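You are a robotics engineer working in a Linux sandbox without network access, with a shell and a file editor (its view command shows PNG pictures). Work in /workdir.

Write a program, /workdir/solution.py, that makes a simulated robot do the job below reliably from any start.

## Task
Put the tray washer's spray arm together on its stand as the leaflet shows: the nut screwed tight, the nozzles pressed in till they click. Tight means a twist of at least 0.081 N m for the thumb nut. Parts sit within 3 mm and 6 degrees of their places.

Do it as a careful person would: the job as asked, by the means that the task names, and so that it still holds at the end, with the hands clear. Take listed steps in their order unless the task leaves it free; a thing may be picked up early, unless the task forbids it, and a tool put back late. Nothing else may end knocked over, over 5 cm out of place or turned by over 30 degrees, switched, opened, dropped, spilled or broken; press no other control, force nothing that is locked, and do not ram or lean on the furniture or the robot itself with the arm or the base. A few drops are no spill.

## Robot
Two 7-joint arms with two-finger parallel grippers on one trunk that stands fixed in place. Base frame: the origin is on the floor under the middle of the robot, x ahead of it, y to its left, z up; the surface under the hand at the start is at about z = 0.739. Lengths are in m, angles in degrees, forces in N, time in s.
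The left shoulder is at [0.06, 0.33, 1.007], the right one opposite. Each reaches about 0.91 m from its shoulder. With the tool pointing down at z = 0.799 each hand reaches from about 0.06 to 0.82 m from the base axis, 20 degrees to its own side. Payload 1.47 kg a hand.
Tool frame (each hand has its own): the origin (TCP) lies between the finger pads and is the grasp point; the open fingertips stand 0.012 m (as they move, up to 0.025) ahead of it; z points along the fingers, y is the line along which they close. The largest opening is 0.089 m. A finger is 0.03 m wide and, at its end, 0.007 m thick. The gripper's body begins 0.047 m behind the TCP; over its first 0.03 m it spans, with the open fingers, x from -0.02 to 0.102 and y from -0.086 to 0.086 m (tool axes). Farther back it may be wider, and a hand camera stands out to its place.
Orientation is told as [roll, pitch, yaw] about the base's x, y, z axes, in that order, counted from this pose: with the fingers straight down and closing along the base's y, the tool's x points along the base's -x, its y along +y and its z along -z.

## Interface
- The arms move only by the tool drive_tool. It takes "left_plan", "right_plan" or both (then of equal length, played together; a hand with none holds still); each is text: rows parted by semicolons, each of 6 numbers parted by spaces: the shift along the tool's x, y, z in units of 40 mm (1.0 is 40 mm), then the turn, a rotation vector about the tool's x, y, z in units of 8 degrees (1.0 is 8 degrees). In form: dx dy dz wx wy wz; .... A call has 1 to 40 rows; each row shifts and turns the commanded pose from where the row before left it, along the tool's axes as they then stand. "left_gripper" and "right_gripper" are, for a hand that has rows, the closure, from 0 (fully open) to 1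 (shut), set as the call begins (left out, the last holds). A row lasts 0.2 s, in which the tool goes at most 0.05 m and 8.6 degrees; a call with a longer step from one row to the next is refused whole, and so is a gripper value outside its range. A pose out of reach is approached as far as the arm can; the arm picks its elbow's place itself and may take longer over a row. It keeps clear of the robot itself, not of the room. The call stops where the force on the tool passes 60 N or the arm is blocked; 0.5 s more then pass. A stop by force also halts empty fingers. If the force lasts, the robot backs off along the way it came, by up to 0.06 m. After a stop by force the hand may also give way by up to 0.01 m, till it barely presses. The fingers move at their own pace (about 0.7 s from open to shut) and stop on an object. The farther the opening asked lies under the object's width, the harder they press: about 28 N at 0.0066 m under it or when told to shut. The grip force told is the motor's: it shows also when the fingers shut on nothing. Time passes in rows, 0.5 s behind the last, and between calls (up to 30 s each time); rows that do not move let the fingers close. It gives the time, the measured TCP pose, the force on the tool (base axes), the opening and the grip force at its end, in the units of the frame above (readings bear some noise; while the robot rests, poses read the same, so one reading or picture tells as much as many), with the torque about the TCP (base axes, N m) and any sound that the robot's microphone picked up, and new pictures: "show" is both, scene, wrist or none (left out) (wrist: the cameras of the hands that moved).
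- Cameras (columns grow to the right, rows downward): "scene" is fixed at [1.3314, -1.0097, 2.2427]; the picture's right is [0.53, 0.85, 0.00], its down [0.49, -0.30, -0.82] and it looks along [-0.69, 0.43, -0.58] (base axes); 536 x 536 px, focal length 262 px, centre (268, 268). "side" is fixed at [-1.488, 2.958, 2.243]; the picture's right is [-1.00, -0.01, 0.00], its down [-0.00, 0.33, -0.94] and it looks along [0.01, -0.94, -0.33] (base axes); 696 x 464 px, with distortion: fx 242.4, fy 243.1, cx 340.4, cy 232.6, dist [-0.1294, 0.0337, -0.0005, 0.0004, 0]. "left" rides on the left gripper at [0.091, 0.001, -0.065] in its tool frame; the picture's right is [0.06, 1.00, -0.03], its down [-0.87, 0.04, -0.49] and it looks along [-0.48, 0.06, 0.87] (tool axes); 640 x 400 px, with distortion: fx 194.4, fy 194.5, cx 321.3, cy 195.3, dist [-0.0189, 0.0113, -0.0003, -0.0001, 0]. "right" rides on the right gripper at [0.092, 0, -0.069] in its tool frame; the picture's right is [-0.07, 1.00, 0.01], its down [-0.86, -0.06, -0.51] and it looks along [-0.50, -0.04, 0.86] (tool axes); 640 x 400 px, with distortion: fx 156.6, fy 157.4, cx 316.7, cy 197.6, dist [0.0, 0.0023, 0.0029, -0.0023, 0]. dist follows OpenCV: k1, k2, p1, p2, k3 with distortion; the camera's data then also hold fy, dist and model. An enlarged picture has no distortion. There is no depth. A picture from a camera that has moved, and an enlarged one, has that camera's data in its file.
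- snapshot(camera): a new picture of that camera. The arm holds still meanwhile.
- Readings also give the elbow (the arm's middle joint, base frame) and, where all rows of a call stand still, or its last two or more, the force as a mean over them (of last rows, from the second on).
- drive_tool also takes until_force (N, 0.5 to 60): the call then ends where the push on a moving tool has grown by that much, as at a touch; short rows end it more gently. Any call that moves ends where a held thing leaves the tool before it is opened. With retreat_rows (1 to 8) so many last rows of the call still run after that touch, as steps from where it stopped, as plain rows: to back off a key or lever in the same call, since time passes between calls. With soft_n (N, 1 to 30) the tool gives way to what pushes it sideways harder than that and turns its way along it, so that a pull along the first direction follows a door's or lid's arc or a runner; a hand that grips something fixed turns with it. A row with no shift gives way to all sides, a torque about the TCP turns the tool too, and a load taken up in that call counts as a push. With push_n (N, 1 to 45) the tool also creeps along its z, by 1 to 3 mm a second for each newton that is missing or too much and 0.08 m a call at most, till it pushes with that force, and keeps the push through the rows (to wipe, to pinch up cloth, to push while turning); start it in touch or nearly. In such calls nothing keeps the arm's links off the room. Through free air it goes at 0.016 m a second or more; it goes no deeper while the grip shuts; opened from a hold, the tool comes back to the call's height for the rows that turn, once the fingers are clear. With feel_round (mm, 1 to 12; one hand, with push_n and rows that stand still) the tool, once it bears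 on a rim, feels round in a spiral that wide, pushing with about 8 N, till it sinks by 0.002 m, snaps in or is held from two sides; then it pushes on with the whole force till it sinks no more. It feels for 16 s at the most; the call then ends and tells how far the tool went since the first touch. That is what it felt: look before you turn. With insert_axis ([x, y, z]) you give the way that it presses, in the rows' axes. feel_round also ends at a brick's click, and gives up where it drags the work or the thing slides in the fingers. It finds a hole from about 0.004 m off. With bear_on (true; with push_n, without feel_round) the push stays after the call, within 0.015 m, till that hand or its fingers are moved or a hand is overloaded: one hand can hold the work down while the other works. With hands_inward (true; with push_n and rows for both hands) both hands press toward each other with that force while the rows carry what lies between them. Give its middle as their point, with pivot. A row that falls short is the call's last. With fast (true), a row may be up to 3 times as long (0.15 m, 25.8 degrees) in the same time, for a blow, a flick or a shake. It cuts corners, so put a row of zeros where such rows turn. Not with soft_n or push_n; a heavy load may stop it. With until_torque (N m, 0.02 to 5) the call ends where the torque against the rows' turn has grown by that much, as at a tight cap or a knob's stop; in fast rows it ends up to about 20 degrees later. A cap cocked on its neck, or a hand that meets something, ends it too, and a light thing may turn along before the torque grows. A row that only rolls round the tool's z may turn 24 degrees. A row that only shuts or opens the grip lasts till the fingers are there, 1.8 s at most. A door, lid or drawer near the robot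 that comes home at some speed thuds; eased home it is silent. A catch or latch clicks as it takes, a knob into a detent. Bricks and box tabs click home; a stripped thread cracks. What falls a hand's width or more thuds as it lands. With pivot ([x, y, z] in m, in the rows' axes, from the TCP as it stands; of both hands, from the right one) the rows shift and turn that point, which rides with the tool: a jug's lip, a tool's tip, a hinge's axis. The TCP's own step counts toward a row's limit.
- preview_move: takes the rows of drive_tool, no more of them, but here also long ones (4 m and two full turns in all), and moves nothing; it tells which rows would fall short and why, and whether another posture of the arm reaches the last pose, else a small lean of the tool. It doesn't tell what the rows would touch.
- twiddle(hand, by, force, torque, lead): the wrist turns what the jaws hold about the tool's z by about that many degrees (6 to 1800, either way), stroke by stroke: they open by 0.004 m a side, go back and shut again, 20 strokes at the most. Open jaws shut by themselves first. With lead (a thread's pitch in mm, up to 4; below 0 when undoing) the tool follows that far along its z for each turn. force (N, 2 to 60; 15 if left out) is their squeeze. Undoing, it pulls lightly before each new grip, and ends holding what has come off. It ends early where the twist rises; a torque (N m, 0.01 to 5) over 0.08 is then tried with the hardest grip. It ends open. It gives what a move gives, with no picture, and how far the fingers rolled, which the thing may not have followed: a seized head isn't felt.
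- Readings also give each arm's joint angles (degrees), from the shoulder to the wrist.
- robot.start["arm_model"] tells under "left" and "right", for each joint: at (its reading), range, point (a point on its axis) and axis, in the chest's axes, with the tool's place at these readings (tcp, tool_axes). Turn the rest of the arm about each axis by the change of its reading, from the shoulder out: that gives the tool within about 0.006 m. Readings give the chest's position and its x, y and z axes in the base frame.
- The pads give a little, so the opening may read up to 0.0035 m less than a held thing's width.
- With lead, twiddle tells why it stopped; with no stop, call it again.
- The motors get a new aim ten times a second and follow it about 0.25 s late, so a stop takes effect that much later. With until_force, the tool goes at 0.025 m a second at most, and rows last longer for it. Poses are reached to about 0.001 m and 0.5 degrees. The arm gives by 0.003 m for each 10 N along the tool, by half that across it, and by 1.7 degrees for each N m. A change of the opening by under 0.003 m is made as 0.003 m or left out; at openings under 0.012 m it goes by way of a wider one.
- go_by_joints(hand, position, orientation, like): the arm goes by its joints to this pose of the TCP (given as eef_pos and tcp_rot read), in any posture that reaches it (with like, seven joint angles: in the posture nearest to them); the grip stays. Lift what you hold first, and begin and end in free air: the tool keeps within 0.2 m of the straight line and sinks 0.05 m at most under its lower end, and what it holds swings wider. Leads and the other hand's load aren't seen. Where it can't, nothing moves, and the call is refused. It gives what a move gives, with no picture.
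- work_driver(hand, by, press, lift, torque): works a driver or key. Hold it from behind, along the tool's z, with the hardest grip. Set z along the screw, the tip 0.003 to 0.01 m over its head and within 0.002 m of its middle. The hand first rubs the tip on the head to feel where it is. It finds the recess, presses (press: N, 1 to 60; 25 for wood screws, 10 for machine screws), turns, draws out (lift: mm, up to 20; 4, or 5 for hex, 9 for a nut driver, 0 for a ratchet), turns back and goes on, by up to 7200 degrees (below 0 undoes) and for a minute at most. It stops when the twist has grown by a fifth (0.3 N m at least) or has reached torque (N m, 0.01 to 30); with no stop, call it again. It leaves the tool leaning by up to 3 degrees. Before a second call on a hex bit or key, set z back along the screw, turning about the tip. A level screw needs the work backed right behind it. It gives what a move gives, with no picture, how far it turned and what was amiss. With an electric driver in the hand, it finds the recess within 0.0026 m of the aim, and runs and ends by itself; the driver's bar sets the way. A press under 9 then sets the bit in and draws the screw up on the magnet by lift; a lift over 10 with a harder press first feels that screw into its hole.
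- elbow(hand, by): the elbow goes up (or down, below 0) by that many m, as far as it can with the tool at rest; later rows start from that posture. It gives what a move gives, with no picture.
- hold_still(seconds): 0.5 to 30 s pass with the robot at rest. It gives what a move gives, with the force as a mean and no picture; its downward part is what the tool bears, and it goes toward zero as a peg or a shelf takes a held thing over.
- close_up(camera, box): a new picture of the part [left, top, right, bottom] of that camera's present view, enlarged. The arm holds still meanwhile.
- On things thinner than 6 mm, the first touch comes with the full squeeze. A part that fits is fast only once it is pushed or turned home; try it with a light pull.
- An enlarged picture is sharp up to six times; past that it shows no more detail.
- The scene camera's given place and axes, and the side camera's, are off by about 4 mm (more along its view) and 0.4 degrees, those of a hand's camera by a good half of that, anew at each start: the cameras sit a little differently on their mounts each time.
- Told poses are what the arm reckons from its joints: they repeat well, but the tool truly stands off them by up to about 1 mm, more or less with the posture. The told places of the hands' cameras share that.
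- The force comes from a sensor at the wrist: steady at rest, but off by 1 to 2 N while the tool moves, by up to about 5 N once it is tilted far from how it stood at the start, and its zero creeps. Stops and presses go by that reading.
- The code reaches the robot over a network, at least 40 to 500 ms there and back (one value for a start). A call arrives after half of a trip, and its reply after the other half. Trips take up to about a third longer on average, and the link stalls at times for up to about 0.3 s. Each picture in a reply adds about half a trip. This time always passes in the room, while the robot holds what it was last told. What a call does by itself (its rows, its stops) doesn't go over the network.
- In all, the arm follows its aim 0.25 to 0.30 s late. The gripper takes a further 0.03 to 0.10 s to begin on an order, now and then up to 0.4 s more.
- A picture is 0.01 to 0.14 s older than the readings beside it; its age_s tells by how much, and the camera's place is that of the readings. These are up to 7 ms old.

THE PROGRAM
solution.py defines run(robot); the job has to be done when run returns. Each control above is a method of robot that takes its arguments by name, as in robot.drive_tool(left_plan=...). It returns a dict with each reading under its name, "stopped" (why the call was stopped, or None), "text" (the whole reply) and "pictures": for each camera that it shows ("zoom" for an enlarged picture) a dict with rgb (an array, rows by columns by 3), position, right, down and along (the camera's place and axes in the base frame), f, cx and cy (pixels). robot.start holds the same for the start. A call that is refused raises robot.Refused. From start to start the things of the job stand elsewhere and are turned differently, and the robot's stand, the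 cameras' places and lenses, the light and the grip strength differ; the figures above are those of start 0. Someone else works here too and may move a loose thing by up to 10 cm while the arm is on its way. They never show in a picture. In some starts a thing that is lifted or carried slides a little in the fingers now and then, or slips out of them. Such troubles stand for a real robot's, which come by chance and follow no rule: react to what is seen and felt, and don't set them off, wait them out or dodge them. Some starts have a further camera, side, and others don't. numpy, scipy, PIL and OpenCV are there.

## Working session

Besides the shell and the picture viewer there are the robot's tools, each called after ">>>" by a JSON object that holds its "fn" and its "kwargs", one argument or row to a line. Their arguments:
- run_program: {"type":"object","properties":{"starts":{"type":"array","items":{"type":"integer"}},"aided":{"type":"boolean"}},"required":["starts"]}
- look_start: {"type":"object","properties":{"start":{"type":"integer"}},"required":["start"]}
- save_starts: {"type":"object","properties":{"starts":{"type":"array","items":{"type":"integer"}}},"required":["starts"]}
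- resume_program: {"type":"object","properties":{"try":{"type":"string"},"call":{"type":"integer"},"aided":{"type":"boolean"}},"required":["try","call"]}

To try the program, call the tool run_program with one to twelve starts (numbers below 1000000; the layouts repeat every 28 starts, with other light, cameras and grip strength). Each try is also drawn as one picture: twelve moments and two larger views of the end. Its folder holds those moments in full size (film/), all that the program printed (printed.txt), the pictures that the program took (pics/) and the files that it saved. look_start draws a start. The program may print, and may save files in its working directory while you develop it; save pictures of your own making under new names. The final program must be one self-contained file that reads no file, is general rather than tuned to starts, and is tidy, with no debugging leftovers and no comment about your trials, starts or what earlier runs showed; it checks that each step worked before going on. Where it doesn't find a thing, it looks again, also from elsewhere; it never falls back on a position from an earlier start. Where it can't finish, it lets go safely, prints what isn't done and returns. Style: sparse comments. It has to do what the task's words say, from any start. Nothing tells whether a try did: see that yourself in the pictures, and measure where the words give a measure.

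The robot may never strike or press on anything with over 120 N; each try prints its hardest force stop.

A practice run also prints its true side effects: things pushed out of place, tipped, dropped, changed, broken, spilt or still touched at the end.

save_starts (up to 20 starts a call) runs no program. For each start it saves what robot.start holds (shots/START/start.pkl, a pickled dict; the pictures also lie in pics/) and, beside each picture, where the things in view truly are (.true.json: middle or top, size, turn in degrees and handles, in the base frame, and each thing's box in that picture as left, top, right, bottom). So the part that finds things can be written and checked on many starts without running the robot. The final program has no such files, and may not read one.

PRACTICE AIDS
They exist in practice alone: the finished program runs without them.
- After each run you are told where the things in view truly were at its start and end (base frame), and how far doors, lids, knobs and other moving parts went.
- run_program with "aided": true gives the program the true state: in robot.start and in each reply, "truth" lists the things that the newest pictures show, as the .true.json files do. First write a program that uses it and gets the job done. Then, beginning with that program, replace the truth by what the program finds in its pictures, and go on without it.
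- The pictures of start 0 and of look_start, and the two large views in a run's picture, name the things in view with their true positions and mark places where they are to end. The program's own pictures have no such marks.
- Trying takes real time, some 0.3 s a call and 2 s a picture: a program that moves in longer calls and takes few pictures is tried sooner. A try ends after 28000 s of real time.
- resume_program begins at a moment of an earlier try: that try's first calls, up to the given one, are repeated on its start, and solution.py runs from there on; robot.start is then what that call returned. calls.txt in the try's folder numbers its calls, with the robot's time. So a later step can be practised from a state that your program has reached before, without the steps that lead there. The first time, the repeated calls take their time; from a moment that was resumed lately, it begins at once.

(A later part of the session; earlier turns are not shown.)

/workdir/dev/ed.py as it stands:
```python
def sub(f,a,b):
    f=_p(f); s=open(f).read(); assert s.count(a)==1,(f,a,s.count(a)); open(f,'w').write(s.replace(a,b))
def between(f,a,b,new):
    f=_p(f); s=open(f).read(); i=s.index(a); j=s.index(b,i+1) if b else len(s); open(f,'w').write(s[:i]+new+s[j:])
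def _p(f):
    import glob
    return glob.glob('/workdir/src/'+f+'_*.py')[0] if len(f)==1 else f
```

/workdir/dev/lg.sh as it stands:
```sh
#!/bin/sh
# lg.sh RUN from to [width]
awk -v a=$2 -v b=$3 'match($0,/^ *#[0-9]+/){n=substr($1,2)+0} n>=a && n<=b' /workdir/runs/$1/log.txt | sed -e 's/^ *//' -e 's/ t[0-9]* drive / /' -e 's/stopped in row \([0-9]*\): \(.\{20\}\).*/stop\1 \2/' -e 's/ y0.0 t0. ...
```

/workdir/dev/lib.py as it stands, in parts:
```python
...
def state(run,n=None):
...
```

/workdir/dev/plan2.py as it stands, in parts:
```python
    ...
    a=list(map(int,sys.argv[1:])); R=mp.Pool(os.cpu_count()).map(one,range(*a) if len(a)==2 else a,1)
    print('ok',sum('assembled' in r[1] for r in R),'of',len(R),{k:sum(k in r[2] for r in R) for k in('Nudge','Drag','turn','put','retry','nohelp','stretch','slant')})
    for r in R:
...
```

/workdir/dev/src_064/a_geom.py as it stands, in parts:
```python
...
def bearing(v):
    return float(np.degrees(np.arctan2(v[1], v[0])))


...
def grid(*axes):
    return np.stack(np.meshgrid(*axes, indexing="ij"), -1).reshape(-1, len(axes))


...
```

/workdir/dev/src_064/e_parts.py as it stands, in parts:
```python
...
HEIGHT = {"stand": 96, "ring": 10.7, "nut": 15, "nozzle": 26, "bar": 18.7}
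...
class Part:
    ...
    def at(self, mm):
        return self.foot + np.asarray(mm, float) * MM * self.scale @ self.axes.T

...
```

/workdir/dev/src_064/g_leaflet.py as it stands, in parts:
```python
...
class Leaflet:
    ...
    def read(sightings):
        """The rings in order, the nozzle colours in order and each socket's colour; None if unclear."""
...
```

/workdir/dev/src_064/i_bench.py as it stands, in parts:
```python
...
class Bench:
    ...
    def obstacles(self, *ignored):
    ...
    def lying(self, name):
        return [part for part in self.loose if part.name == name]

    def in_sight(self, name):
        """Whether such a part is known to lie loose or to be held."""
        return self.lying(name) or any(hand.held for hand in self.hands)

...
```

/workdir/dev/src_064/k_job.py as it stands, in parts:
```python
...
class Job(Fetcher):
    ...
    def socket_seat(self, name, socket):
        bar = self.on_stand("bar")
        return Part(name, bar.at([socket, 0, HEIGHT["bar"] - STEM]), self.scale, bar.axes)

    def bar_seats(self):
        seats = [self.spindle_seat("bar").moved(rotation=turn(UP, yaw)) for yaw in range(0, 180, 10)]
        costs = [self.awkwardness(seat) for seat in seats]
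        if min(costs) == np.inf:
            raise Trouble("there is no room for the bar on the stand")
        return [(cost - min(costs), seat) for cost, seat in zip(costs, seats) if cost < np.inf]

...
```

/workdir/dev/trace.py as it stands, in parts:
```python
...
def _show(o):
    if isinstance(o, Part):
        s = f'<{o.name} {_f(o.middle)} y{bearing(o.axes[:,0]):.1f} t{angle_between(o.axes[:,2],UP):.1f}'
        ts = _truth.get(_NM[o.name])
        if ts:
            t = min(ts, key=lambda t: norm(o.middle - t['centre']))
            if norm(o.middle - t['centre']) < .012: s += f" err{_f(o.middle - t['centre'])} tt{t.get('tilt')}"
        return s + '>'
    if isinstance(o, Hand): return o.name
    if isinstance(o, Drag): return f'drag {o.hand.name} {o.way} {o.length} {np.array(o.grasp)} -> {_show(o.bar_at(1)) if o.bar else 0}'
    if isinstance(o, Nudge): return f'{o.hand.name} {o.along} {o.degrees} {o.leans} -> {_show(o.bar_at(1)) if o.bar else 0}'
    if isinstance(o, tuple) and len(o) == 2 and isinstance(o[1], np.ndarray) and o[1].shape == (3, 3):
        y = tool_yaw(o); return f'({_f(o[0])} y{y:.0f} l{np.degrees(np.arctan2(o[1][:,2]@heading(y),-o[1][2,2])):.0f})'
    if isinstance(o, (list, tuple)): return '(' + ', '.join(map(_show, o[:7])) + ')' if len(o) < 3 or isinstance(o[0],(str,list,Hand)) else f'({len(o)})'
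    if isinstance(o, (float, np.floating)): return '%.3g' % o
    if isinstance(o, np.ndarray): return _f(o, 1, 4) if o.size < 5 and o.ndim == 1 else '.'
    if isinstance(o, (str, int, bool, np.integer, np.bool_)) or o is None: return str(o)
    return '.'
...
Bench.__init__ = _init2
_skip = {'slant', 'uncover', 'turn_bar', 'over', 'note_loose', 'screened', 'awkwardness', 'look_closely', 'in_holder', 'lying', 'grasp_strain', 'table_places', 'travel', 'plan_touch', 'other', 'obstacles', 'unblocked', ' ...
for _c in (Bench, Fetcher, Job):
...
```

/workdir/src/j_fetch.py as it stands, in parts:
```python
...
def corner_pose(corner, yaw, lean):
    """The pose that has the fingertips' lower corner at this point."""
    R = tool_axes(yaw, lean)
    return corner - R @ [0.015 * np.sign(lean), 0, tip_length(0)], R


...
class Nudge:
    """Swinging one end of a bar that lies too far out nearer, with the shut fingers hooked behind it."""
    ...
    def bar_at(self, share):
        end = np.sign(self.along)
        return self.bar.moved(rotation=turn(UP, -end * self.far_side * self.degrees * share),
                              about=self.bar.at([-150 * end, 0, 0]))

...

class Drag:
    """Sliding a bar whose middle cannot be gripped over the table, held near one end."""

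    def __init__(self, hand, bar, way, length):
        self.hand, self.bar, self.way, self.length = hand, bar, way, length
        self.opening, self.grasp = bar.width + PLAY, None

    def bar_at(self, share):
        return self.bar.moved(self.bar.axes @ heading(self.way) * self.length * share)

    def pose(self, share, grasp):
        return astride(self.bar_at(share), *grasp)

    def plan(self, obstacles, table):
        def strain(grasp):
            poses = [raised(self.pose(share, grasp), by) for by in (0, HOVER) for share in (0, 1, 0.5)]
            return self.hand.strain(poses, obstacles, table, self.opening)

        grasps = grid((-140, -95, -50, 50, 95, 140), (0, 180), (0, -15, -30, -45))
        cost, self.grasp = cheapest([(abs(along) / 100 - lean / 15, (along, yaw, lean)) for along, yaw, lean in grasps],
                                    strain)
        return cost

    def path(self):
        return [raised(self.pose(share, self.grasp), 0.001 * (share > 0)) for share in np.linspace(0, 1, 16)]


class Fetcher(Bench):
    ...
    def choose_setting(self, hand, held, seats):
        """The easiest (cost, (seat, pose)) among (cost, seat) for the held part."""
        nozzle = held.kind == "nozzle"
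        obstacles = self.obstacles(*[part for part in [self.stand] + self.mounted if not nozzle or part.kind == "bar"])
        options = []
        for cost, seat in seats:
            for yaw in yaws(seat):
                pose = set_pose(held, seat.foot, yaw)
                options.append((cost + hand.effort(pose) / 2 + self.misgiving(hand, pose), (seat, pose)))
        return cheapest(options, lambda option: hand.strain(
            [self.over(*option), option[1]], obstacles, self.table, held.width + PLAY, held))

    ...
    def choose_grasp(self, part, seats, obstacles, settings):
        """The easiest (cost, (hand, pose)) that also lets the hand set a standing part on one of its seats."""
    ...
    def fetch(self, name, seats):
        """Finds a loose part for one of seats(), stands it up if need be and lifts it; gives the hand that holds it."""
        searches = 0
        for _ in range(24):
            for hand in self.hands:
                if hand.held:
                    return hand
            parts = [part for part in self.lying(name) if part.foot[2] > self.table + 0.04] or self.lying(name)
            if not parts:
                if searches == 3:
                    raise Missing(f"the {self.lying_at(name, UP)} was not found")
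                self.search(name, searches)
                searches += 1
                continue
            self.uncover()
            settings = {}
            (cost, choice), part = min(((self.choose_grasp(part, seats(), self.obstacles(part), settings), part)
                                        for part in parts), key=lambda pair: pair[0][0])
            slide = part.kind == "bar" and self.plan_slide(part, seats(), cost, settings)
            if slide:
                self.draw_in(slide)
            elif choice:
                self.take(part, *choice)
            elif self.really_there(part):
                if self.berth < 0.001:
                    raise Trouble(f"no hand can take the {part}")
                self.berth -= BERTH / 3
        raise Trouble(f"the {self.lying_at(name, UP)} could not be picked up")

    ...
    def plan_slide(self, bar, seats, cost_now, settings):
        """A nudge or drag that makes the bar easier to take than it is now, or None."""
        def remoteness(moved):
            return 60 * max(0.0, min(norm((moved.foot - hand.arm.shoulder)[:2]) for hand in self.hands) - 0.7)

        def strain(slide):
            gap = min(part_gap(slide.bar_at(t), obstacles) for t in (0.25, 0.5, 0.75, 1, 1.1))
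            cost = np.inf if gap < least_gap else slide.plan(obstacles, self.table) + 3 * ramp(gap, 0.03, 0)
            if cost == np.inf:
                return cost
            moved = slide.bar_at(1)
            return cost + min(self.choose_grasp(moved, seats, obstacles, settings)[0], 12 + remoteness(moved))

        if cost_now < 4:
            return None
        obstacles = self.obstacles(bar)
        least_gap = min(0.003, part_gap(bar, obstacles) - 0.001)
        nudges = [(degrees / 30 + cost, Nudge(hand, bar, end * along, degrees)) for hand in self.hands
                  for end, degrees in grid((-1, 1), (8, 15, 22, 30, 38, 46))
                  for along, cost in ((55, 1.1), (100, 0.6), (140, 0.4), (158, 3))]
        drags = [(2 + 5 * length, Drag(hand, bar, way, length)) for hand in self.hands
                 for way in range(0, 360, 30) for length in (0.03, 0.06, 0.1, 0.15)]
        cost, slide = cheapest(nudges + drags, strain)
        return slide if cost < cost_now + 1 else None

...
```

```bash
cd /workdir && python3 - <<'E'
exec(open('dev/ed.py').read())
sub('j','''class Drag:
''','''class TopNudge(Nudge):
    """The same with the fingertips pressed on the bar's top, where they cannot reach behind it."""

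    def pose(self, share, lean):
        height = HEIGHT["bar"] + np.interp(share, [self.lead_in, 0], [3, -4])
        point = self.bar_at(max(share, 0)).at([self.along, -6 * self.far_side, height])
        return corner_pose(point, bearing(point - self.hand.arm.shoulder) + 180, lean)


class Drag:
''')
sub('j','''        nudges = [(degrees / 30 + cost, Nudge(hand, bar, end * along, degrees)) for hand in self.hands
                  for end, degrees in grid((-1, 1), (8, 15, 22, 30, 38, 46))
                  for along, cost in ((55, 1.1), (100, 0.6), (140, 0.4), (158, 3))]
''','''        nudges = [(degrees / 30 + cost, kind(hand, bar, end * along, degrees)) for hand in self.hands
                  for end, degrees in grid((-1, 1), (8, 15, 22, 30, 38, 46))
                  for kind, along, cost in ((Nudge, 55, 1.1), (Nudge, 100, 0.6), (Nudge, 140, 0.4), (Nudge, 158, 3),
                                            (TopNudge, 72, 5), (TopNudge, 119, 4.5), (TopNudge, 156, 5))]
''')
sub('j','''        obstacles = self.obstacles(*[part for part in [self.stand] + self.mounted if not nozzle or part.kind == "bar"])
''','''        obstacles = self.obstacles(*[part for part in [self.stand] + self.mounted if not nozzle or part.kind == "bar"],
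                                   *self.perched(held.name))
''')
sub('j','''            parts = [part for part in self.lying(name) if part.foot[2] > self.table + 0.04] or self.lying(name)
''','''            parts = self.perched(name) or self.lying(name)
''')
sub('i','''    def in_sight(self, name):
''','''    def perched(self, name):
        return [part for part in self.lying(name) if part.foot[2] > self.table + 0.04]

    def in_sight(self, name):
''')
E
sed -i "s/_skip = {'slant',/_skip = {'perched', 'slant',/; s/if isinstance(o, Nudge): return f'{o.hand.name}/if isinstance(o, Nudge): return f'{type(o).__name__} {o.hand.name}/" dev/trace.py; sed -i "s/for k in('Nudge',/for k in('TopNudge','Nudge',/" dev/plan2.py
python3 - <<'E'
exec(open('/workdir/dev/lib.py').read())
J=state('065_start235',425); p=J.perched('blue')[0]; print(J.choose_grasp(p,[(0,J.socket_seat('blue',47.7))],J.obstacles(p),{})[0])
J=state('065_start234'); bar=J.lying('bar')[0]
for J.berth in (.015,.01,.005):
    t=time.time(); s=J.plan_slide(bar,J.bar_seats(),np.inf,{}); print(J.berth,s and (type(s).__name__,s.along,s.degrees,s.leans),time.time()-t)
E
nohup python3 dev/plan2.py 60 260 > /tmp/p2.txt 2>&1 &
grep -B8 "fingers missed" runs/065_start224/log.txt | grep -vE "hold|fit|go_and" | cut -c1-150 | head -8; sh dev/lg.sh 065_start224 440 466 150 | grep -vE "hold|go_and_look|^fit" | tail -19
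```

```text
1.6984114609548824
0.015 ('TopNudge', np.int64(-156), np.int64(46), (-40, -10, -10)) 4.173160552978516
0.01 ('TopNudge', np.int64(-156), np.int64(46), (-35, -10, -10)) 4.276431083679199
0.005 ('TopNudge', np.int64(-156), np.int64(46), (-35, -10, -10)) 4.405660152435303
    = confirm <blue [601 -134.5 750.4] y7.5 t37.2 err[0 -0.5 -2.6] tt137> 
    > close_on right <blue [601 -134.5 750.4] y7.5 t37.2 err[0 -0.5 -2.6] tt137> ([601.7 -136 774.2] y115 l24)
     #469 t664 drive r  p[601.6 -136 803.9] r[0 -24 115] F[-0.4 -0.6 0.3] w32.0 T-0.06 
     #470 t666 drive r until_force=6 p[601.4 -136 784.8] r[0 -24 115] F[-0.7 -1 1.1] w32.0 T-0.05 stopped in row 8: the force on the tool changed by a
     #471 t667 drive r  p[601.3 -136 787.2] r[0 -24 115] F[-0.1 -0.7 -0.1] w32.0 T-0.05 
     #472 t668 drive r gripper=0.64 p[601.3 -136.1 787.1] r[0 -24 115] F[-0.2 -0.8 0] w32.0 T-0.06 
     #473 t669 drive r  p[601.5 -136.3 841.8] r[0 -24 115] F[0.2 -0.7 0.1] w32.0 T-0.04 
    !! close_on Trouble('the fingers missed the blue nozzle')
#448 t629 go_by l  p[730.9 70.2 855.3] r[-0 15 -140] F[0.4 -0.4 -0.4] w88.6 T0.02 
#450 close_up l
#451 t632 go_by l  p[731.3 70.9 875.8] r[0 15 -140] F[0.1 -0.3 -0.1] w88.6 T0.01 
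#452 t635 go_by l  p[731.2 70 875.8] r[0 15 100] F[-0.1 -0.5 -0.6] w88.6 T0.0 
#453 t636 go_by l  p[731.8 69.8 856.1] r[0 15 100] F[0.1 -0.5 -0.3] w88.6 T0.0 
#455 close_up l
= examine <blue [727.5 65.4 761.8] err[-0.5 0.4 -4.2] tt0> (cpu 4)
> examine <blue [599 -134 757.7] err[-2 0 4.7] tt137>
#456 t642 go_by l  p[731.9 70.4 875.4] r[0 15 100] F[-0.2 -0.5 -0.4] w88.6 T0.0 
#457 t645 go_by l  p[521.1 549 1120.3] r[0 0 -155] F[0.2 -0.5 -0.4] w88.6 T-0.01 
#459 t648 go_by r  p[598.2 -133.5 855.4] r[0 0 -160] F[0.1 0 0.5] w88.9 T0.0 
#461 close_up r
#462 t652 go_by r  p[599 -134 855.9] r[-0 0 120] F[-0.1 -0.1 -0.1] w88.9 T0.0 
#464 close_up r
= examine <blue [600 -131.6 750.4] y4.1 t37.2 err[-1 2.4 -2.6] tt137> (cpu 4)
> plan_bar_turn <bar [769.9 133 800.4] y121.9 t0.0 err[-0.1 1 -1.6] tt0> .
> take <blue [600 -131.6 750.4] y4.1 t37.2 err[-1 2.4 -2.6] tt137> right ([600.6 -133.2 774.2] y112 l24)
#465 r gripper=0.64 p[598.9 -134 855.9] r[-0 0 120] F[0 0 0] w32.0 T0.0 
#466 t661 go_by r  p[600.9 -133.1 829.1] r[0 -24 112] F[-0.2 -0.6 0.2] w32.0 T-0.05 
```

```bash
cd /workdir && head -40 /tmp/p2.txt | cut -c1-200; echo ...; tail -5 /tmp/p2.txt | cut -c1-200; pgrep -af plan2; cat build.sh; wc -l src/*.py
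```

```text
...
#!/bin/sh
cd /workdir && cat src/*.py "$@" > solution.py && python3 -m py_compile solution.py && wc -l solution.py
   115 src/a_geom.py
    60 src/b_kin.py
   116 src/c_view.py
    56 src/d_fit.py
   164 src/e_parts.py
   121 src/f_find.py
    93 src/g_leaflet.py
   286 src/h_hand.py
   350 src/i_bench.py
   434 src/j_fetch.py
   363 src/k_job.py
  2158 total
```

```bash
cd /workdir && diff -r dev/src_064 src | head -200
```

```text
diff -r dev/src_064/i_bench.py src/i_bench.py
328a329,331
>     def perched(self, name):
>         return [part for part in self.lying(name) if part.foot[2] > self.table + 0.04]
> 
diff -r dev/src_064/j_fetch.py src/j_fetch.py
44c44
<         lean = next(angle for angle in wrap(upright_lean(held) + np.array([0, 90, -90, 180])) if -66 < angle < 37)
---
>         lean = next(angle for angle in wrap(upright_lean(held) + np.array([0, 90, -90, 180])) if -68 < angle < 37)
69,70c69,70
<             yield (3 * ramp(cover, 0.008, 0.003) + 3 * (0.1 < endways < 0.99) + 9 * (1 - rested.axes[2, 2])
<                    + 3 * rested.skin()[:, 2].min() / MM), pose
---
>             yield (3 * ramp(cover, 0.008, 0.003) + 3 * (0.1 < endways < 0.99) + 3 * rested.skin()[:, 2].min() / MM
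>                    + np.interp(rested.axes[2, 2], (-1, 0, 1), (35, 12, 0))), pose
110a111,119
> class TopNudge(Nudge):
>     """The same with the fingertips pressed on the bar's top, where they cannot reach behind it."""
> 
>     def pose(self, share, lean):
>         height = HEIGHT["bar"] + np.interp(share, [self.lead_in, 0], [3, -4])
>         point = self.bar_at(max(share, 0)).at([self.along, -6 * self.far_side, height])
>         return corner_pose(point, bearing(point - self.hand.arm.shoulder) + 180, lean)
> 
> 
151c160,161
<         obstacles = self.obstacles(*[part for part in [self.stand] + self.mounted if not nozzle or part.kind == "bar"])
---
>         obstacles = self.obstacles(*[part for part in [self.stand] + self.mounted if not nozzle or part.kind == "bar"],
>                                    *self.perched(held.name))
188c198
<             parts = [part for part in self.lying(name) if part.foot[2] > self.table + 0.04] or self.lying(name)
---
>             parts = self.perched(name) or self.lying(name)
297c307
<         nudges = [(degrees / 30 + cost, Nudge(hand, bar, end * along, degrees)) for hand in self.hands
---
>         nudges = [(degrees / 30 + cost, kind(hand, bar, end * along, degrees)) for hand in self.hands
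299c309,310
<                   for along, cost in ((55, 1.1), (100, 0.6), (140, 0.4), (158, 3))]
---
>                   for kind, along, cost in ((Nudge, 55, 1.1), (Nudge, 100, 0.6), (Nudge, 140, 0.4), (Nudge, 158, 3),
>                                             (TopNudge, 72, 5), (TopNudge, 119, 4.5), (TopNudge, 156, 5))]
```

```bash
cd /workdir && cat src/a_geom.py src/b_kin.py src/c_view.py src/d_fit.py src/e_parts.py
```

```text
"""Assembles the tray washer's spray arm on its stand as the leaflet shows."""
import copy
import itertools
from contextlib import suppress
from functools import partial

import cv2
import numpy as np
from scipy import ndimage
from scipy.spatial.distance import cdist
from scipy.spatial.transform import Rotation

HANDS = ("left", "right")
SIDE = {"left": 1, "right": -1}
UP = np.array([0.0, 0.0, 1.0])
TOOL_DOWN = np.diag([-1.0, 1.0, -1.0])


class Trouble(Exception):
    """A step did not work out."""


class Missing(Trouble):
    """A part is nowhere to be seen."""


# ---------------------------------------------------------------- geometry

def unit(v):
    v = np.asarray(v, float)
    return v / np.maximum(np.linalg.norm(v, axis=-1, keepdims=True), 1e-12)


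def norm(v):
    return float(np.linalg.norm(v))


def wrap(angle, period=360.0):
    return (angle + period / 2) % period - period / 2


def heading(degrees):
    a = np.radians(degrees)
    return np.array([np.cos(a), np.sin(a), 0.0])


def bearing(v):
    return float(np.degrees(np.arctan2(v[1], v[0])))


def at_height(p, z):
    return np.array([p[0], p[1], z], float)


def rot(vector):
    return cv2.Rodrigues(np.asarray(vector, float))[0]


def rot_vector(matrix):
    return Rotation.from_matrix(matrix).as_rotvec()


def turn(axis, degrees):
    return rot(unit(axis) * np.radians(degrees))


def angle_between(a, b):
    return float(np.degrees(np.arccos(np.clip(unit(a) @ unit(b), -1, 1))))


def tool_axes(yaw, lean=0.0):
    """Fingers down and the camera looking toward yaw; lean swings the tips that way."""
    return turn(UP, yaw) @ turn([0, -1, 0], lean) @ TOOL_DOWN


def tool_yaw(pose):
    return bearing(np.cross(pose[1][:, 1], UP))


def between(a, b, step, degrees):
    """Evenly spaced poses after pose a, up to pose b."""
    w = rot_vector(a[1].T @ b[1])
    n = int(max(1, np.ceil(norm(b[0] - a[0]) / step), np.ceil(np.degrees(norm(w)) / degrees)))
    return [(a[0] + (b[0] - a[0]) * i / n, a[1] @ rot(w * i / n)) for i in range(1, n + 1)]


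def raised(pose, by):
    return pose[0] + UP * by, pose[1]


def swung(pose, point, degrees):
    """The pose turned about the upright line through this point."""
    T = turn(UP, degrees)
    return point + T @ (pose[0] - point), T @ pose[1]


def cheapest(options, extra):
    """The (total cost, option) that is least among (cost, option) pairs once extra(option) is added."""
    best = (np.inf, None)
    for cost, option in sorted(options, key=lambda pair: pair[0]):
        if cost >= best[0]:
            break
        best = min(best, (cost + extra(option), option), key=lambda pair: pair[0])
    return best


def grid(*axes):
    return np.stack(np.meshgrid(*axes, indexing="ij"), -1).reshape(-1, len(axes))


def tip_length(width):
    """How far the fingertips stand ahead of the TCP at this opening."""
    return float(np.interp(width, [0, 0.02, 0.035, 0.053, 0.07, 0.089], [0.025, 0.025, 0.0245, 0.0225, 0.0185, 0.012]))


# ---------------------------------------------------------------- arm model

STRETCHED = np.radians(30)
STRAIGHT_WRIST = np.radians(8)
ELBOW_OFFSET = 0.40


class Kinematics:
    def __init__(self, model, chest):
        self.zero = np.radians(model["at"])
        self.limits = np.radians(model["range"])
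        self.points = np.array(model["point"] + [model["tcp"]]) + chest
        self.axes = unit(model["axis"])
        self.tool = Rotation.from_matrix(np.array(model["tool_axes"]).T).as_matrix()
        self.shoulder = self.points[0]
        self.sense = np.sign(self.axes[0][2])

    def forward(self, q):
        """A point on each joint's axis and the TCP, the joints' axes, and the tool's axes."""
        points, axes, R = [self.points[0]], [], np.eye(3)
        for i in range(7):
            axes.append(R @ self.axes[i])
            R = R @ rot(self.axes[i] * (q[i] - self.zero[i]))
            points.append(points[-1] + R @ (self.points[i + 1] - self.points[i]))
        return np.array(points), np.array(axes), R @ self.tool

    def pose(self, q):
        points, _, R = self.forward(q)
        return points[7], R

    def solve(self, q, pose):
        """The posture near q, with the same twist of the upper arm, that reaches the pose; or None."""
        q, joints = np.array(q, float), [0, 1, 3, 4, 5, 6]
        for _ in range(15):
            points, axes, R = self.forward(q)
            error = np.r_[pose[0] - points[7], cv2.Rodrigues(pose[1] @ R.T)[0].ravel()]
            if norm(error) < 3e-4:
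                inside = np.minimum(q - self.limits[:, 0], self.limits[:, 1] - q).min() > np.radians(3)
                return q if inside and q[3] > STRETCHED and q[5] > STRAIGHT_WRIST else None
            J = np.hstack([np.cross(axes, points[7] - points[:7]), axes]).T[:, joints]
            change = J.T @ np.linalg.solve(J @ J.T + 1e-5 * np.eye(6), error)
            q[joints] += change * min(1.0, 0.5 / np.abs(change).max())
        return None

    def elbow_up(self, pose):
        """The posture with the elbow straight above the line from shoulder to wrist, or None."""
        p, R = pose
        out = p - 0.247 * R[:, 2] - self.shoulder
        if norm(out) > 0.73:
            return None
        way = heading(bearing(out))
        lean = np.arctan2(R[:, 2] @ way, -R[2, 2])
        wrist = out - 0.076 * (way * np.cos(lean) + UP * np.sin(lean))
        d = np.clip(norm(wrist), 0.15, 0.64)
        upper, fore = 0.2977, 0.3512
        q2 = np.arctan2(wrist @ way, wrist[2]) - np.arccos((d * d + upper ** 2 - fore ** 2) / (2 * d * upper)) - 0.177
        q4 = np.pi - np.arccos((upper ** 2 + fore ** 2 - d * d) / (2 * upper * fore)) + ELBOW_OFFSET
        q7 = np.radians(wrap(self.sense * (bearing(out) - tool_yaw(pose)) - 180))
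        seed = [self.sense * np.radians(bearing(out)), q2, 0, q4, 0, np.pi - q2 - q4 - lean, q7]
        return self.solve(seed, pose)


# ---------------------------------------------------------------- pictures

HUES = {"red": (-6, 38), "yellow": (51, 26), "green": (124, 49), "blue": (216, 33)}


def ramp(value, low, high):
    return np.clip((value - low) / (high - low), 0, 1)


class Colours:
    """Lightness, hue and saturation of log colours, against the plain background among the samples."""

    def __init__(self, tone, samples):
        tint = samples - samples.mean(1, keepdims=True)
        plain = samples[np.argsort(np.abs(tint - np.median(tint, 0)).sum(1))[:int(0.85 * len(samples))]]
        plain = plain[np.argsort(plain.mean(1))[int(0.45 * len(plain)):int(0.85 * len(plain))]]
        r, g, b = np.moveaxis(tone - np.median(plain, 0), -1, 0)
        warm, lime = r - (g + b) / 2, (g - b) * 0.866
        self.light = (r + g + b) / 3
        self.hue = np.degrees(np.arctan2(lime, warm))
        self.saturation = np.hypot(warm, lime)

    def like(self, name):
        if name == "black":
            return ramp(-self.light, 0.25, 0.55) * ramp(self.saturation, 0.34, 0.24)
        if name == "stand":
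            bluish = self.saturation * np.cos(np.radians(self.hue - HUES["blue"][0]))
            return ramp(-self.light, 0.15, 0.35) * ramp(bluish, 0.04, 0.1) * ramp(self.saturation, 0.55, 0.4)
        hue, spread = HUES[name]
        return ramp(self.saturation, *((0.15, 0.3) if name == "green" else (0.26, 0.42))) \
            * ramp(np.abs(wrap(self.hue - hue)), spread + 12, spread - 12)


class Camera:
    def __init__(self, picture):
        self.height, self.width = np.shape(picture["rgb"])[:2]
        self.origin = np.array(picture["position"], float)
        self.axes = np.array([picture["right"], picture["down"], picture["along"]], float)
        self.f = np.array([picture["f"], picture.get("fy", picture["f"])], float)
        self.centre = np.array([picture["cx"], picture["cy"]], float) - 0.5
        self.dist = np.array(picture.get("dist", np.zeros(5)), float)

    def carried(self, old, new):
        camera, R = copy.copy(self), new[1] @ old[1].T
        camera.origin, camera.axes = new[0] + R @ (self.origin - old[0]), self.axes @ R.T
        return camera

    def distort(self, xy):
        if not self.dist.any():
            return xy
        k1, k2, p1, p2, k3 = self.dist
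        x, y = xy[..., 0], xy[..., 1]
        r2 = np.minimum(x * x + y * y, 7.0)
        gain = 1 + r2 * (k1 + r2 * (k2 + r2 * k3))
        return np.stack([x * gain + 2 * p1 * x * y + p2 * (r2 + 2 * x * x),
                         y * gain + p1 * (r2 + 2 * y * y) + 2 * p2 * x * y], -1)

    def project(self, points):
        c = (np.asarray(points) - self.origin) @ self.axes.T
        pixels = self.distort(c[..., :2] / np.maximum(c[..., 2:], 1e-3)) * self.f + self.centre
        ahead = np.hypot(c[..., 0], c[..., 1]) < 3.5 * c[..., 2]
        return np.where(ahead[..., None], pixels, -1e4)

    def frames(self, points, border=4):
        pixels = self.project(points)
        return ((pixels > border) & (pixels < np.array([self.width, self.height]) - border)).all(-1)


class View(Camera):
    """A hand's picture; open is 1 where nothing is known to block the view."""

    def __init__(self, picture, pose, opening):
        super().__init__(picture)
        self.pose, self.opening = pose, opening
        self.image = cv2.GaussianBlur(np.asarray(picture["rgb"], np.float32) + 12, (0, 0), 0.8)
        self.tone = np.log(self.image)
        self.open = np.ones((self.height, self.width), np.float32)
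        self.mask_gripper()
        self.colours = Colours(self.tone, self.tone[::4, ::4][self.open[::4, ::4] >= self.open[::4, ::4].mean()])

    @staticmethod
    def sample(image, pixels):
        pixels = np.asarray(pixels, np.float32)
        flat = pixels.reshape(-1, 2)
        padded = np.vstack([flat, np.zeros((1024 - len(flat) % 1024, 2), np.float32)]).reshape(-1, 1024, 2)
        values = cv2.remap(np.asarray(image, np.float32), padded, None, cv2.INTER_LINEAR)
        return values.reshape((-1,) + image.shape[2:])[:len(flat)].reshape(pixels.shape[:-1] + image.shape[2:])

    def shows(self, points):
        return self.sample(self.open, self.project(points)) > 0.99

    def hull(self, points):
        mask = np.zeros((self.height, self.width), np.uint8)
        pixels = self.project(points).reshape(-1, 2)
        pixels = pixels[pixels[:, 0] > -9e3]
        if len(pixels) > 2:
            cv2.fillConvexPoly(mask, cv2.convexHull(np.round(pixels).astype(np.int32)), 1)
        return mask > 0

    def without(self, *bodies):
        view = copy.copy(self)
        for points in bodies:
            view.open = view.open * ~self.hull(points)
        return view

    def mask_gripper(self):
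        (p, R), w, tip = self.pose, self.opening / 2, tip_length(self.opening)
        body = self.hull(p + grid([-0.02, 0.05], np.linspace(-0.045, 0.045, 9), [-0.062, -0.054]) @ R.T)
        self.open[np.maximum.accumulate(body, 0)] = 0
        for s in (-1, 1):
            for box in (grid([-0.016, 0.016], s * np.array([w, w + 0.009]), [tip + 0.001, -0.03]),
                        grid([-0.016, 0.016], s * np.array([w, w + 0.015]), [tip - 0.017, -0.03]),
                        grid([-0.02, 0.02], s * np.linspace(w, w + 0.04, 5), [tip - 0.04, -0.06])):
                self.open[self.hull(p + box @ R.T)] = 0


# ---------------------------------------------------------------- fitting outlines to pictures

def edge_profiles(view, outline, x, reach, samples):
    """Edge strength across each visible point of an outline, and how each parameter shifts that point."""
    points, tangents, visible = outline(x, view)
    pixels = view.project(points)
    along = unit(view.project(points + 1e-4 * tangents) - pixels)
    across = along[:, ::-1] * [1, -1]
    shifts = np.stack([((view.project(outline(x + 0.01 * d, view)[0]) - pixels) * across).sum(1) * 100
                       for d in np.diag(reach)], 1)
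    span = np.linalg.norm(shifts, axis=1) * 1.3 + 4
    keep = visible & view.shows(points) & (span < 400)
    pixels, along, across, shifts, span = (a[keep] for a in (pixels, along, across, shifts, span))
    line = pixels[:, None] + across[:, None] * (span[:, None] * np.linspace(-1, 1, samples))[..., None]
    usual = np.exp(view.sample(view.tone, line).mean(1, keepdims=True)) + 5
    slope, askew = np.linalg.norm([(view.sample(view.image, line + d) - view.sample(view.image, line - d)) / usual
                                   for d in (across[:, None], along[:, None])], axis=3)
    strength = np.maximum(slope - askew, 0) * (view.sample(view.open, line) > 0.99)
    nearby = ndimage.maximum_filter1d(strength, samples // 3, axis=1)
    return strength / (nearby + 0.08), shifts / span[:, None] * (samples // 2)


def fit(views, outline, start, reach, rounds=(1, 0.4, 0.15), samples=121):
    """The parameters within reach of start that lay the outline on the pictures' edges, and how well (0 to 1)."""
    def places(trials):
        return np.clip(np.rint(trials @ shifts.T).astype(int) + samples // 2, 0, samples - 1)

    x, random, quality = np.array(start, float), np.random.default_rng(0), 0.0
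    offsets = np.arange(samples) - samples // 2
    for share in rounds:
        step = np.array(reach, float) * share
        strength, shifts = (np.vstack(a) for a in zip(*[edge_profiles(v, outline, x, step, samples) for v in views]))
        if len(strength) < 12:
            return x, 0.0
        best, rows = np.zeros(len(x)), np.arange(len(strength))
        for spread, blur, count in ((1, 4, 1500), (0.4, 2.5, 500), (0.15, 1.5, 300)):
            trials = np.vstack([best, best + spread * random.uniform(-1, 1, (count, len(x)))])
            smooth = ndimage.gaussian_filter1d(strength, blur, axis=1)
            best = trials[smooth[rows, places(trials)].mean(1).argmax()]
        for width in (6, 6, 5, 5, 4, 4):
            pull = smooth * np.exp(-0.5 * ((offsets - (shifts @ best)[:, None]) / (2 * width)) ** 2)
            miss = offsets[pull.argmax(1)] - shifts @ best
            weighted = shifts.T * pull.max(1) / (1 + (2 * miss / width) ** 2)
            best = best + np.linalg.solve(weighted @ shifts + 20 * np.eye(len(x)), weighted @ miss)
        x, quality = x + best * step, float(smooth[rows, places(best)].mean())
    return x, quality


def lines(ends, count):
    """Points and directions along straight edges, each given by its two ends."""
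    ends = np.asarray(ends, float)
    a, d = ends[:, :1], ends[:, 1:] - ends[:, :1]
    points = a + d * ((np.arange(count) + 0.5) / count)[:, None]
    return points.reshape(-1, 3), np.repeat(unit(d[:, 0]), count, 0)


# ---------------------------------------------------------------- the parts

MM = 0.001
PROFILES = {  # (radius, height) in mm from foot to top, before scaling
    "stand": [(85, 0), (85, 11), (22, 11), (20.8, 42), (7.4, 42), (7.7, 80.5), (3.7, 85), (3.7, 95.5), (2.8, 96.5)],
    "ring": [(16.05, 0.1), (16, 10.7), (8.7, 10.7)],
    "nut": [(4.2, 0), (8.45, 0), (8.45, 3), (13.6, 4.5), (13.6, 14.5), (8.45, 15), (4.2, 15)],
    "nozzle": [(4.6, 1.2), (4.8, 10), (9, 10), (9.15, 21.4), (5.7, 26.4)],
}
KIND = {"yellow": "ring", "black": "ring", "green": "nut", "red": "nozzle", "blue": "nozzle",
        "bar": "bar", "stand": "stand"}
HEIGHT = {"stand": 96, "ring": 10.7, "nut": 15, "nozzle": 26, "bar": 18.7}
WIDTH = {"stand": 170, "ring": 32, "nut": 27.5, "nozzle": 18, "bar": 34.3}
COLLAR, STEM, HOLDER_FLOOR, BAR_LENGTH, END_CAP, SOCKET_RADIUS = 42.3, 10, 6.5, 341.4, 6.1, 5.0
SOCKETS = tuple(47.7 * k for k in (-3, -2, -1, 1, 2, 3))


class Part:
    """A part's shape at a pose: foot is the middle of its underside, axes[:, 2] its own up."""

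    def __init__(self, name, foot, scale, axes=None):
        self.name, self.kind, self.scale = name, KIND[name], scale
        self.foot = np.array(foot, float)
        self.axes = np.eye(3) if axes is None else axes
        self.height, self.width = HEIGHT[self.kind] * MM * scale, WIDTH[self.kind] * MM * scale
        self.middle = self.foot + self.axes[:, 2] * self.height / 2
        self.top = self.foot + self.axes[:, 2] * self.height
        self.upright = self.axes[2, 2] > 0.9

    def __str__(self):
        return self.kind if self.name == self.kind else f"{self.name} {self.kind}"

    def at(self, mm):
        return self.foot + np.asarray(mm, float) * MM * self.scale @ self.axes.T

    def moved(self, shift=(0, 0, 0), rotation=np.eye(3), about=None):
        about = self.middle if about is None else about
        return Part(self.name, about + rotation @ (self.foot - about) + shift, self.scale, rotation @ self.axes)

    def carried(self, old, new):
        """Where it is after the tool that holds it has gone from pose old to pose new."""
        return self.moved(new[0] - old[0], new[1] @ old[1].T, old[0])

    def outline(self, view, above=-1.0):
        eye = (view.origin - self.foot) @ self.axes / (MM * self.scale)
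        points, tangents, visible = bar_edges(eye) if self.kind == "bar" else turned_edges(PROFILES[self.kind], eye)
        return self.at(points), tangents @ self.axes.T, visible & (points[:, 2] > above)

    def skin(self, grow=0.0):
        """Points whose hull holds the part."""
        if self.kind == "bar":
            a, b = BAR_LENGTH / 2 + grow, WIDTH["bar"] / 2 + grow
            return self.at(grid(np.linspace(-a, a, 17), [-b, b], [-grow, HEIGHT["bar"] + grow]))
        return self.at(np.vstack([circle(r + grow, h + dh, 12)[0]
                                  for r, h in PROFILES[self.kind] for dh in (-grow, grow)]))

    def solid(self):
        if self.kind == "bar":
            return balls(self.at(grid(np.linspace(-162, 162, 24), [-9, 9], [10])), 0.011)
        if self.kind == "stand":
            return np.vstack([balls(self.at(np.vstack([circle(r, 0, r // 2)[0] for r in (32, 50, 68)])), 0.011),
                              balls(self.at(circle(80, 6, 64)[0]), 0.006),
                              balls(self.at([[0, 0, 15], [0, 0, 30]]), 0.024),
                              balls(self.at(grid([0], [0], [58, 68, 78, 89])), 0.009)])
        return balls(self.top - self.axes[:, 2] * 0.007, self.width / 2 + 0.001)

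    def span(self, pose):
        """Its size between the fingers of a tool at this pose."""
        return float(np.ptp(self.skin() @ pose[1][:, 1])) if not self.upright else self.width


def balls(points, radius):
    points = np.reshape(points, (-1, 3))
    return np.c_[points, np.full(len(points), radius)]


def circle(radius, height, count, x=0.0):
    a = np.arange(count) * 2 * np.pi / count
    c, s, zero = np.cos(a), np.sin(a), np.zeros(count)
    return np.stack([x + radius * c, radius * s, zero + height], 1), np.stack([-s, c, zero], 1)


def turned_edges(profile, eye):
    """The rims and flanks of a turned body, and which of their points the eye sees."""
    edges = [circle(r, h, 36 if r > 5 else 18) for r, h in profile]
    walls = [(a, b) for a, b in zip(profile, profile[1:]) if b[1] > a[1]]
    off_axis = max(np.hypot(eye[0], eye[1]), 1e-6)
    flanks_seen = []
    for (r0, h0), (r1, h1) in walls:
        reach = (r0 + (r1 - r0) * (eye[2] - h0) / (h1 - h0)) / off_axis
        sides = [heading(bearing(eye) + s * np.degrees(np.arccos(np.clip(reach, -1, 1)))) for s in (-1, 1)]
        edges.append(lines([(d * r0 + UP * h0, d * r1 + UP * h1) for d in sides], int(min(12, (h1 - h0) / 2 + 1))))
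        flanks_seen += [abs(reach) < 0.8] * len(edges[-1][0])
    points, tangents = (np.vstack(a) for a in zip(*edges))
    visible = np.r_[np.ones(len(points) - len(flanks_seen), bool), flanks_seen]
    way = eye - points
    nearest = -(points[:, :2] * way[:, :2]).sum(1) / ((way[:, :2] ** 2).sum(1) + 1e-9)
    for (r0, h0), (r1, h1) in walls:
        enter, leave = np.sort([(h - points[:, 2]) / (way[:, 2] + 1e-9) for h in (h0 + 0.1, h1 - 0.1)], 0)
        t = np.clip(nearest, np.maximum(enter, 0), leave)
        x, y, z = (points + way * t[:, None]).T
        visible &= (leave <= 0) | (np.hypot(x, y) > r0 + (r1 - r0) * (z - h0) / (h1 - h0) - 0.15)
    return points, tangents, visible


def bar_edges(eye):
    a, b, h = BAR_LENGTH / 2, WIDTH["bar"] / 2, HEIGHT["bar"]
    edges = [circle(SOCKET_RADIUS, h, 24, x) + (eye[2] > h,) for x in SOCKETS] + [circle(8.2, h, 32) + (eye[2] > h,)]
    for s in (-1, 1):
        edges.append(lines([[(s * (a - END_CAP), -b, h), (s * (a - END_CAP), b, h)]], 10) + (eye[2] > h,))
        for z, open_face in ((h, eye[2] > h), (0, eye[2] < 0)):
            edges.append(lines([[(-a, s * b, z), (a, s * b, z)]], 28) + (open_face or s * eye[1] > b,))
            edges.append(lines([[(s * a, -b, z), (s * a, b, z)]], 6) + (open_face or s * eye[0] > a,))
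    return (np.vstack([e[0] for e in edges]), np.vstack([e[1] for e in edges]),
            np.concatenate([np.full(len(e[0]), e[2]) for e in edges]))


def fit_part(views, part, shifts, turns=(), growth=0.0, about=None, above=-1.0):
    """The part moved by up to the given shifts and turns (rotation vectors) and resized, to match the pictures."""
    shifts, turns = np.reshape(shifts, (-1, 3)), np.reshape(turns, (-1, 3))
    n, m = len(shifts), len(turns)

    def placed(x):
        new = part.moved(x[:n] @ shifts, rot(x[n:n + m] @ turns), about)
        return Part(part.name, new.foot, part.scale * (1 + growth * x[-1]), new.axes)

    count = n + m + (growth > 0)
    x, quality = fit(views, lambda x, view: placed(x).outline(view, above), np.zeros(count), np.ones(count),
                     (1, 0.4, 0.15) if count < 3 else (1, 0.6, 0.3, 0.15))
    return placed(x), quality


def fit_attitude(views, part):
    """A turned part matched to the pictures at any tilt; one that nearly stands or lies is set so."""
    def refit(guess, reach):
        return fit_part(views, guess, np.eye(3) * reach, guess.axes[:, :2].T * reach * 75)

    tilts = [(0, 0), (0, 180)] + [(yaw, 90) for yaw in range(0, 360, 30)] + [(yaw, 45) for yaw in range(0, 360, 45)]
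    rough = sorted((refit(part.moved(rotation=turn(heading(yaw), tilt)), reach)
                    for yaw, tilt in tilts for reach in (0.002, 0.004)), key=lambda found: -found[1])
    seen, quality = best_fit(rough[:1] + [refit(guess, 0.002) for guess, _ in rough[:8]])
    up = seen.axes[:, 2] * (np.sign(seen.axes[2, 2]) if part.kind == "ring" else 1)
    tilt = angle_between(up, UP)
    tilt -= wrap(tilt, 90) * (abs(wrap(tilt, 90)) < 10)
    return part.moved(seen.middle - part.middle, turn(heading(bearing(up) + 90), tilt)), quality


def coloured(view, part):
    """Whether the picture has the part's colour within its outline; black is the lack of any."""
    inside = view.hull(part.skin()) & (view.open > 0)
    if inside.sum() < 20:
        return False
    shares = {name: view.colours.like(name)[inside].mean() for name in HUES}
    return shares[part.name] > 0.25 if part.name in shares else max(shares.values()) < 0.35


def best_fit(fits):
    return max(fits, key=lambda found: found[1], default=(None, 0.0))


def level(reach):
    return [[reach, 0, 0], [0, reach, 0]]
```

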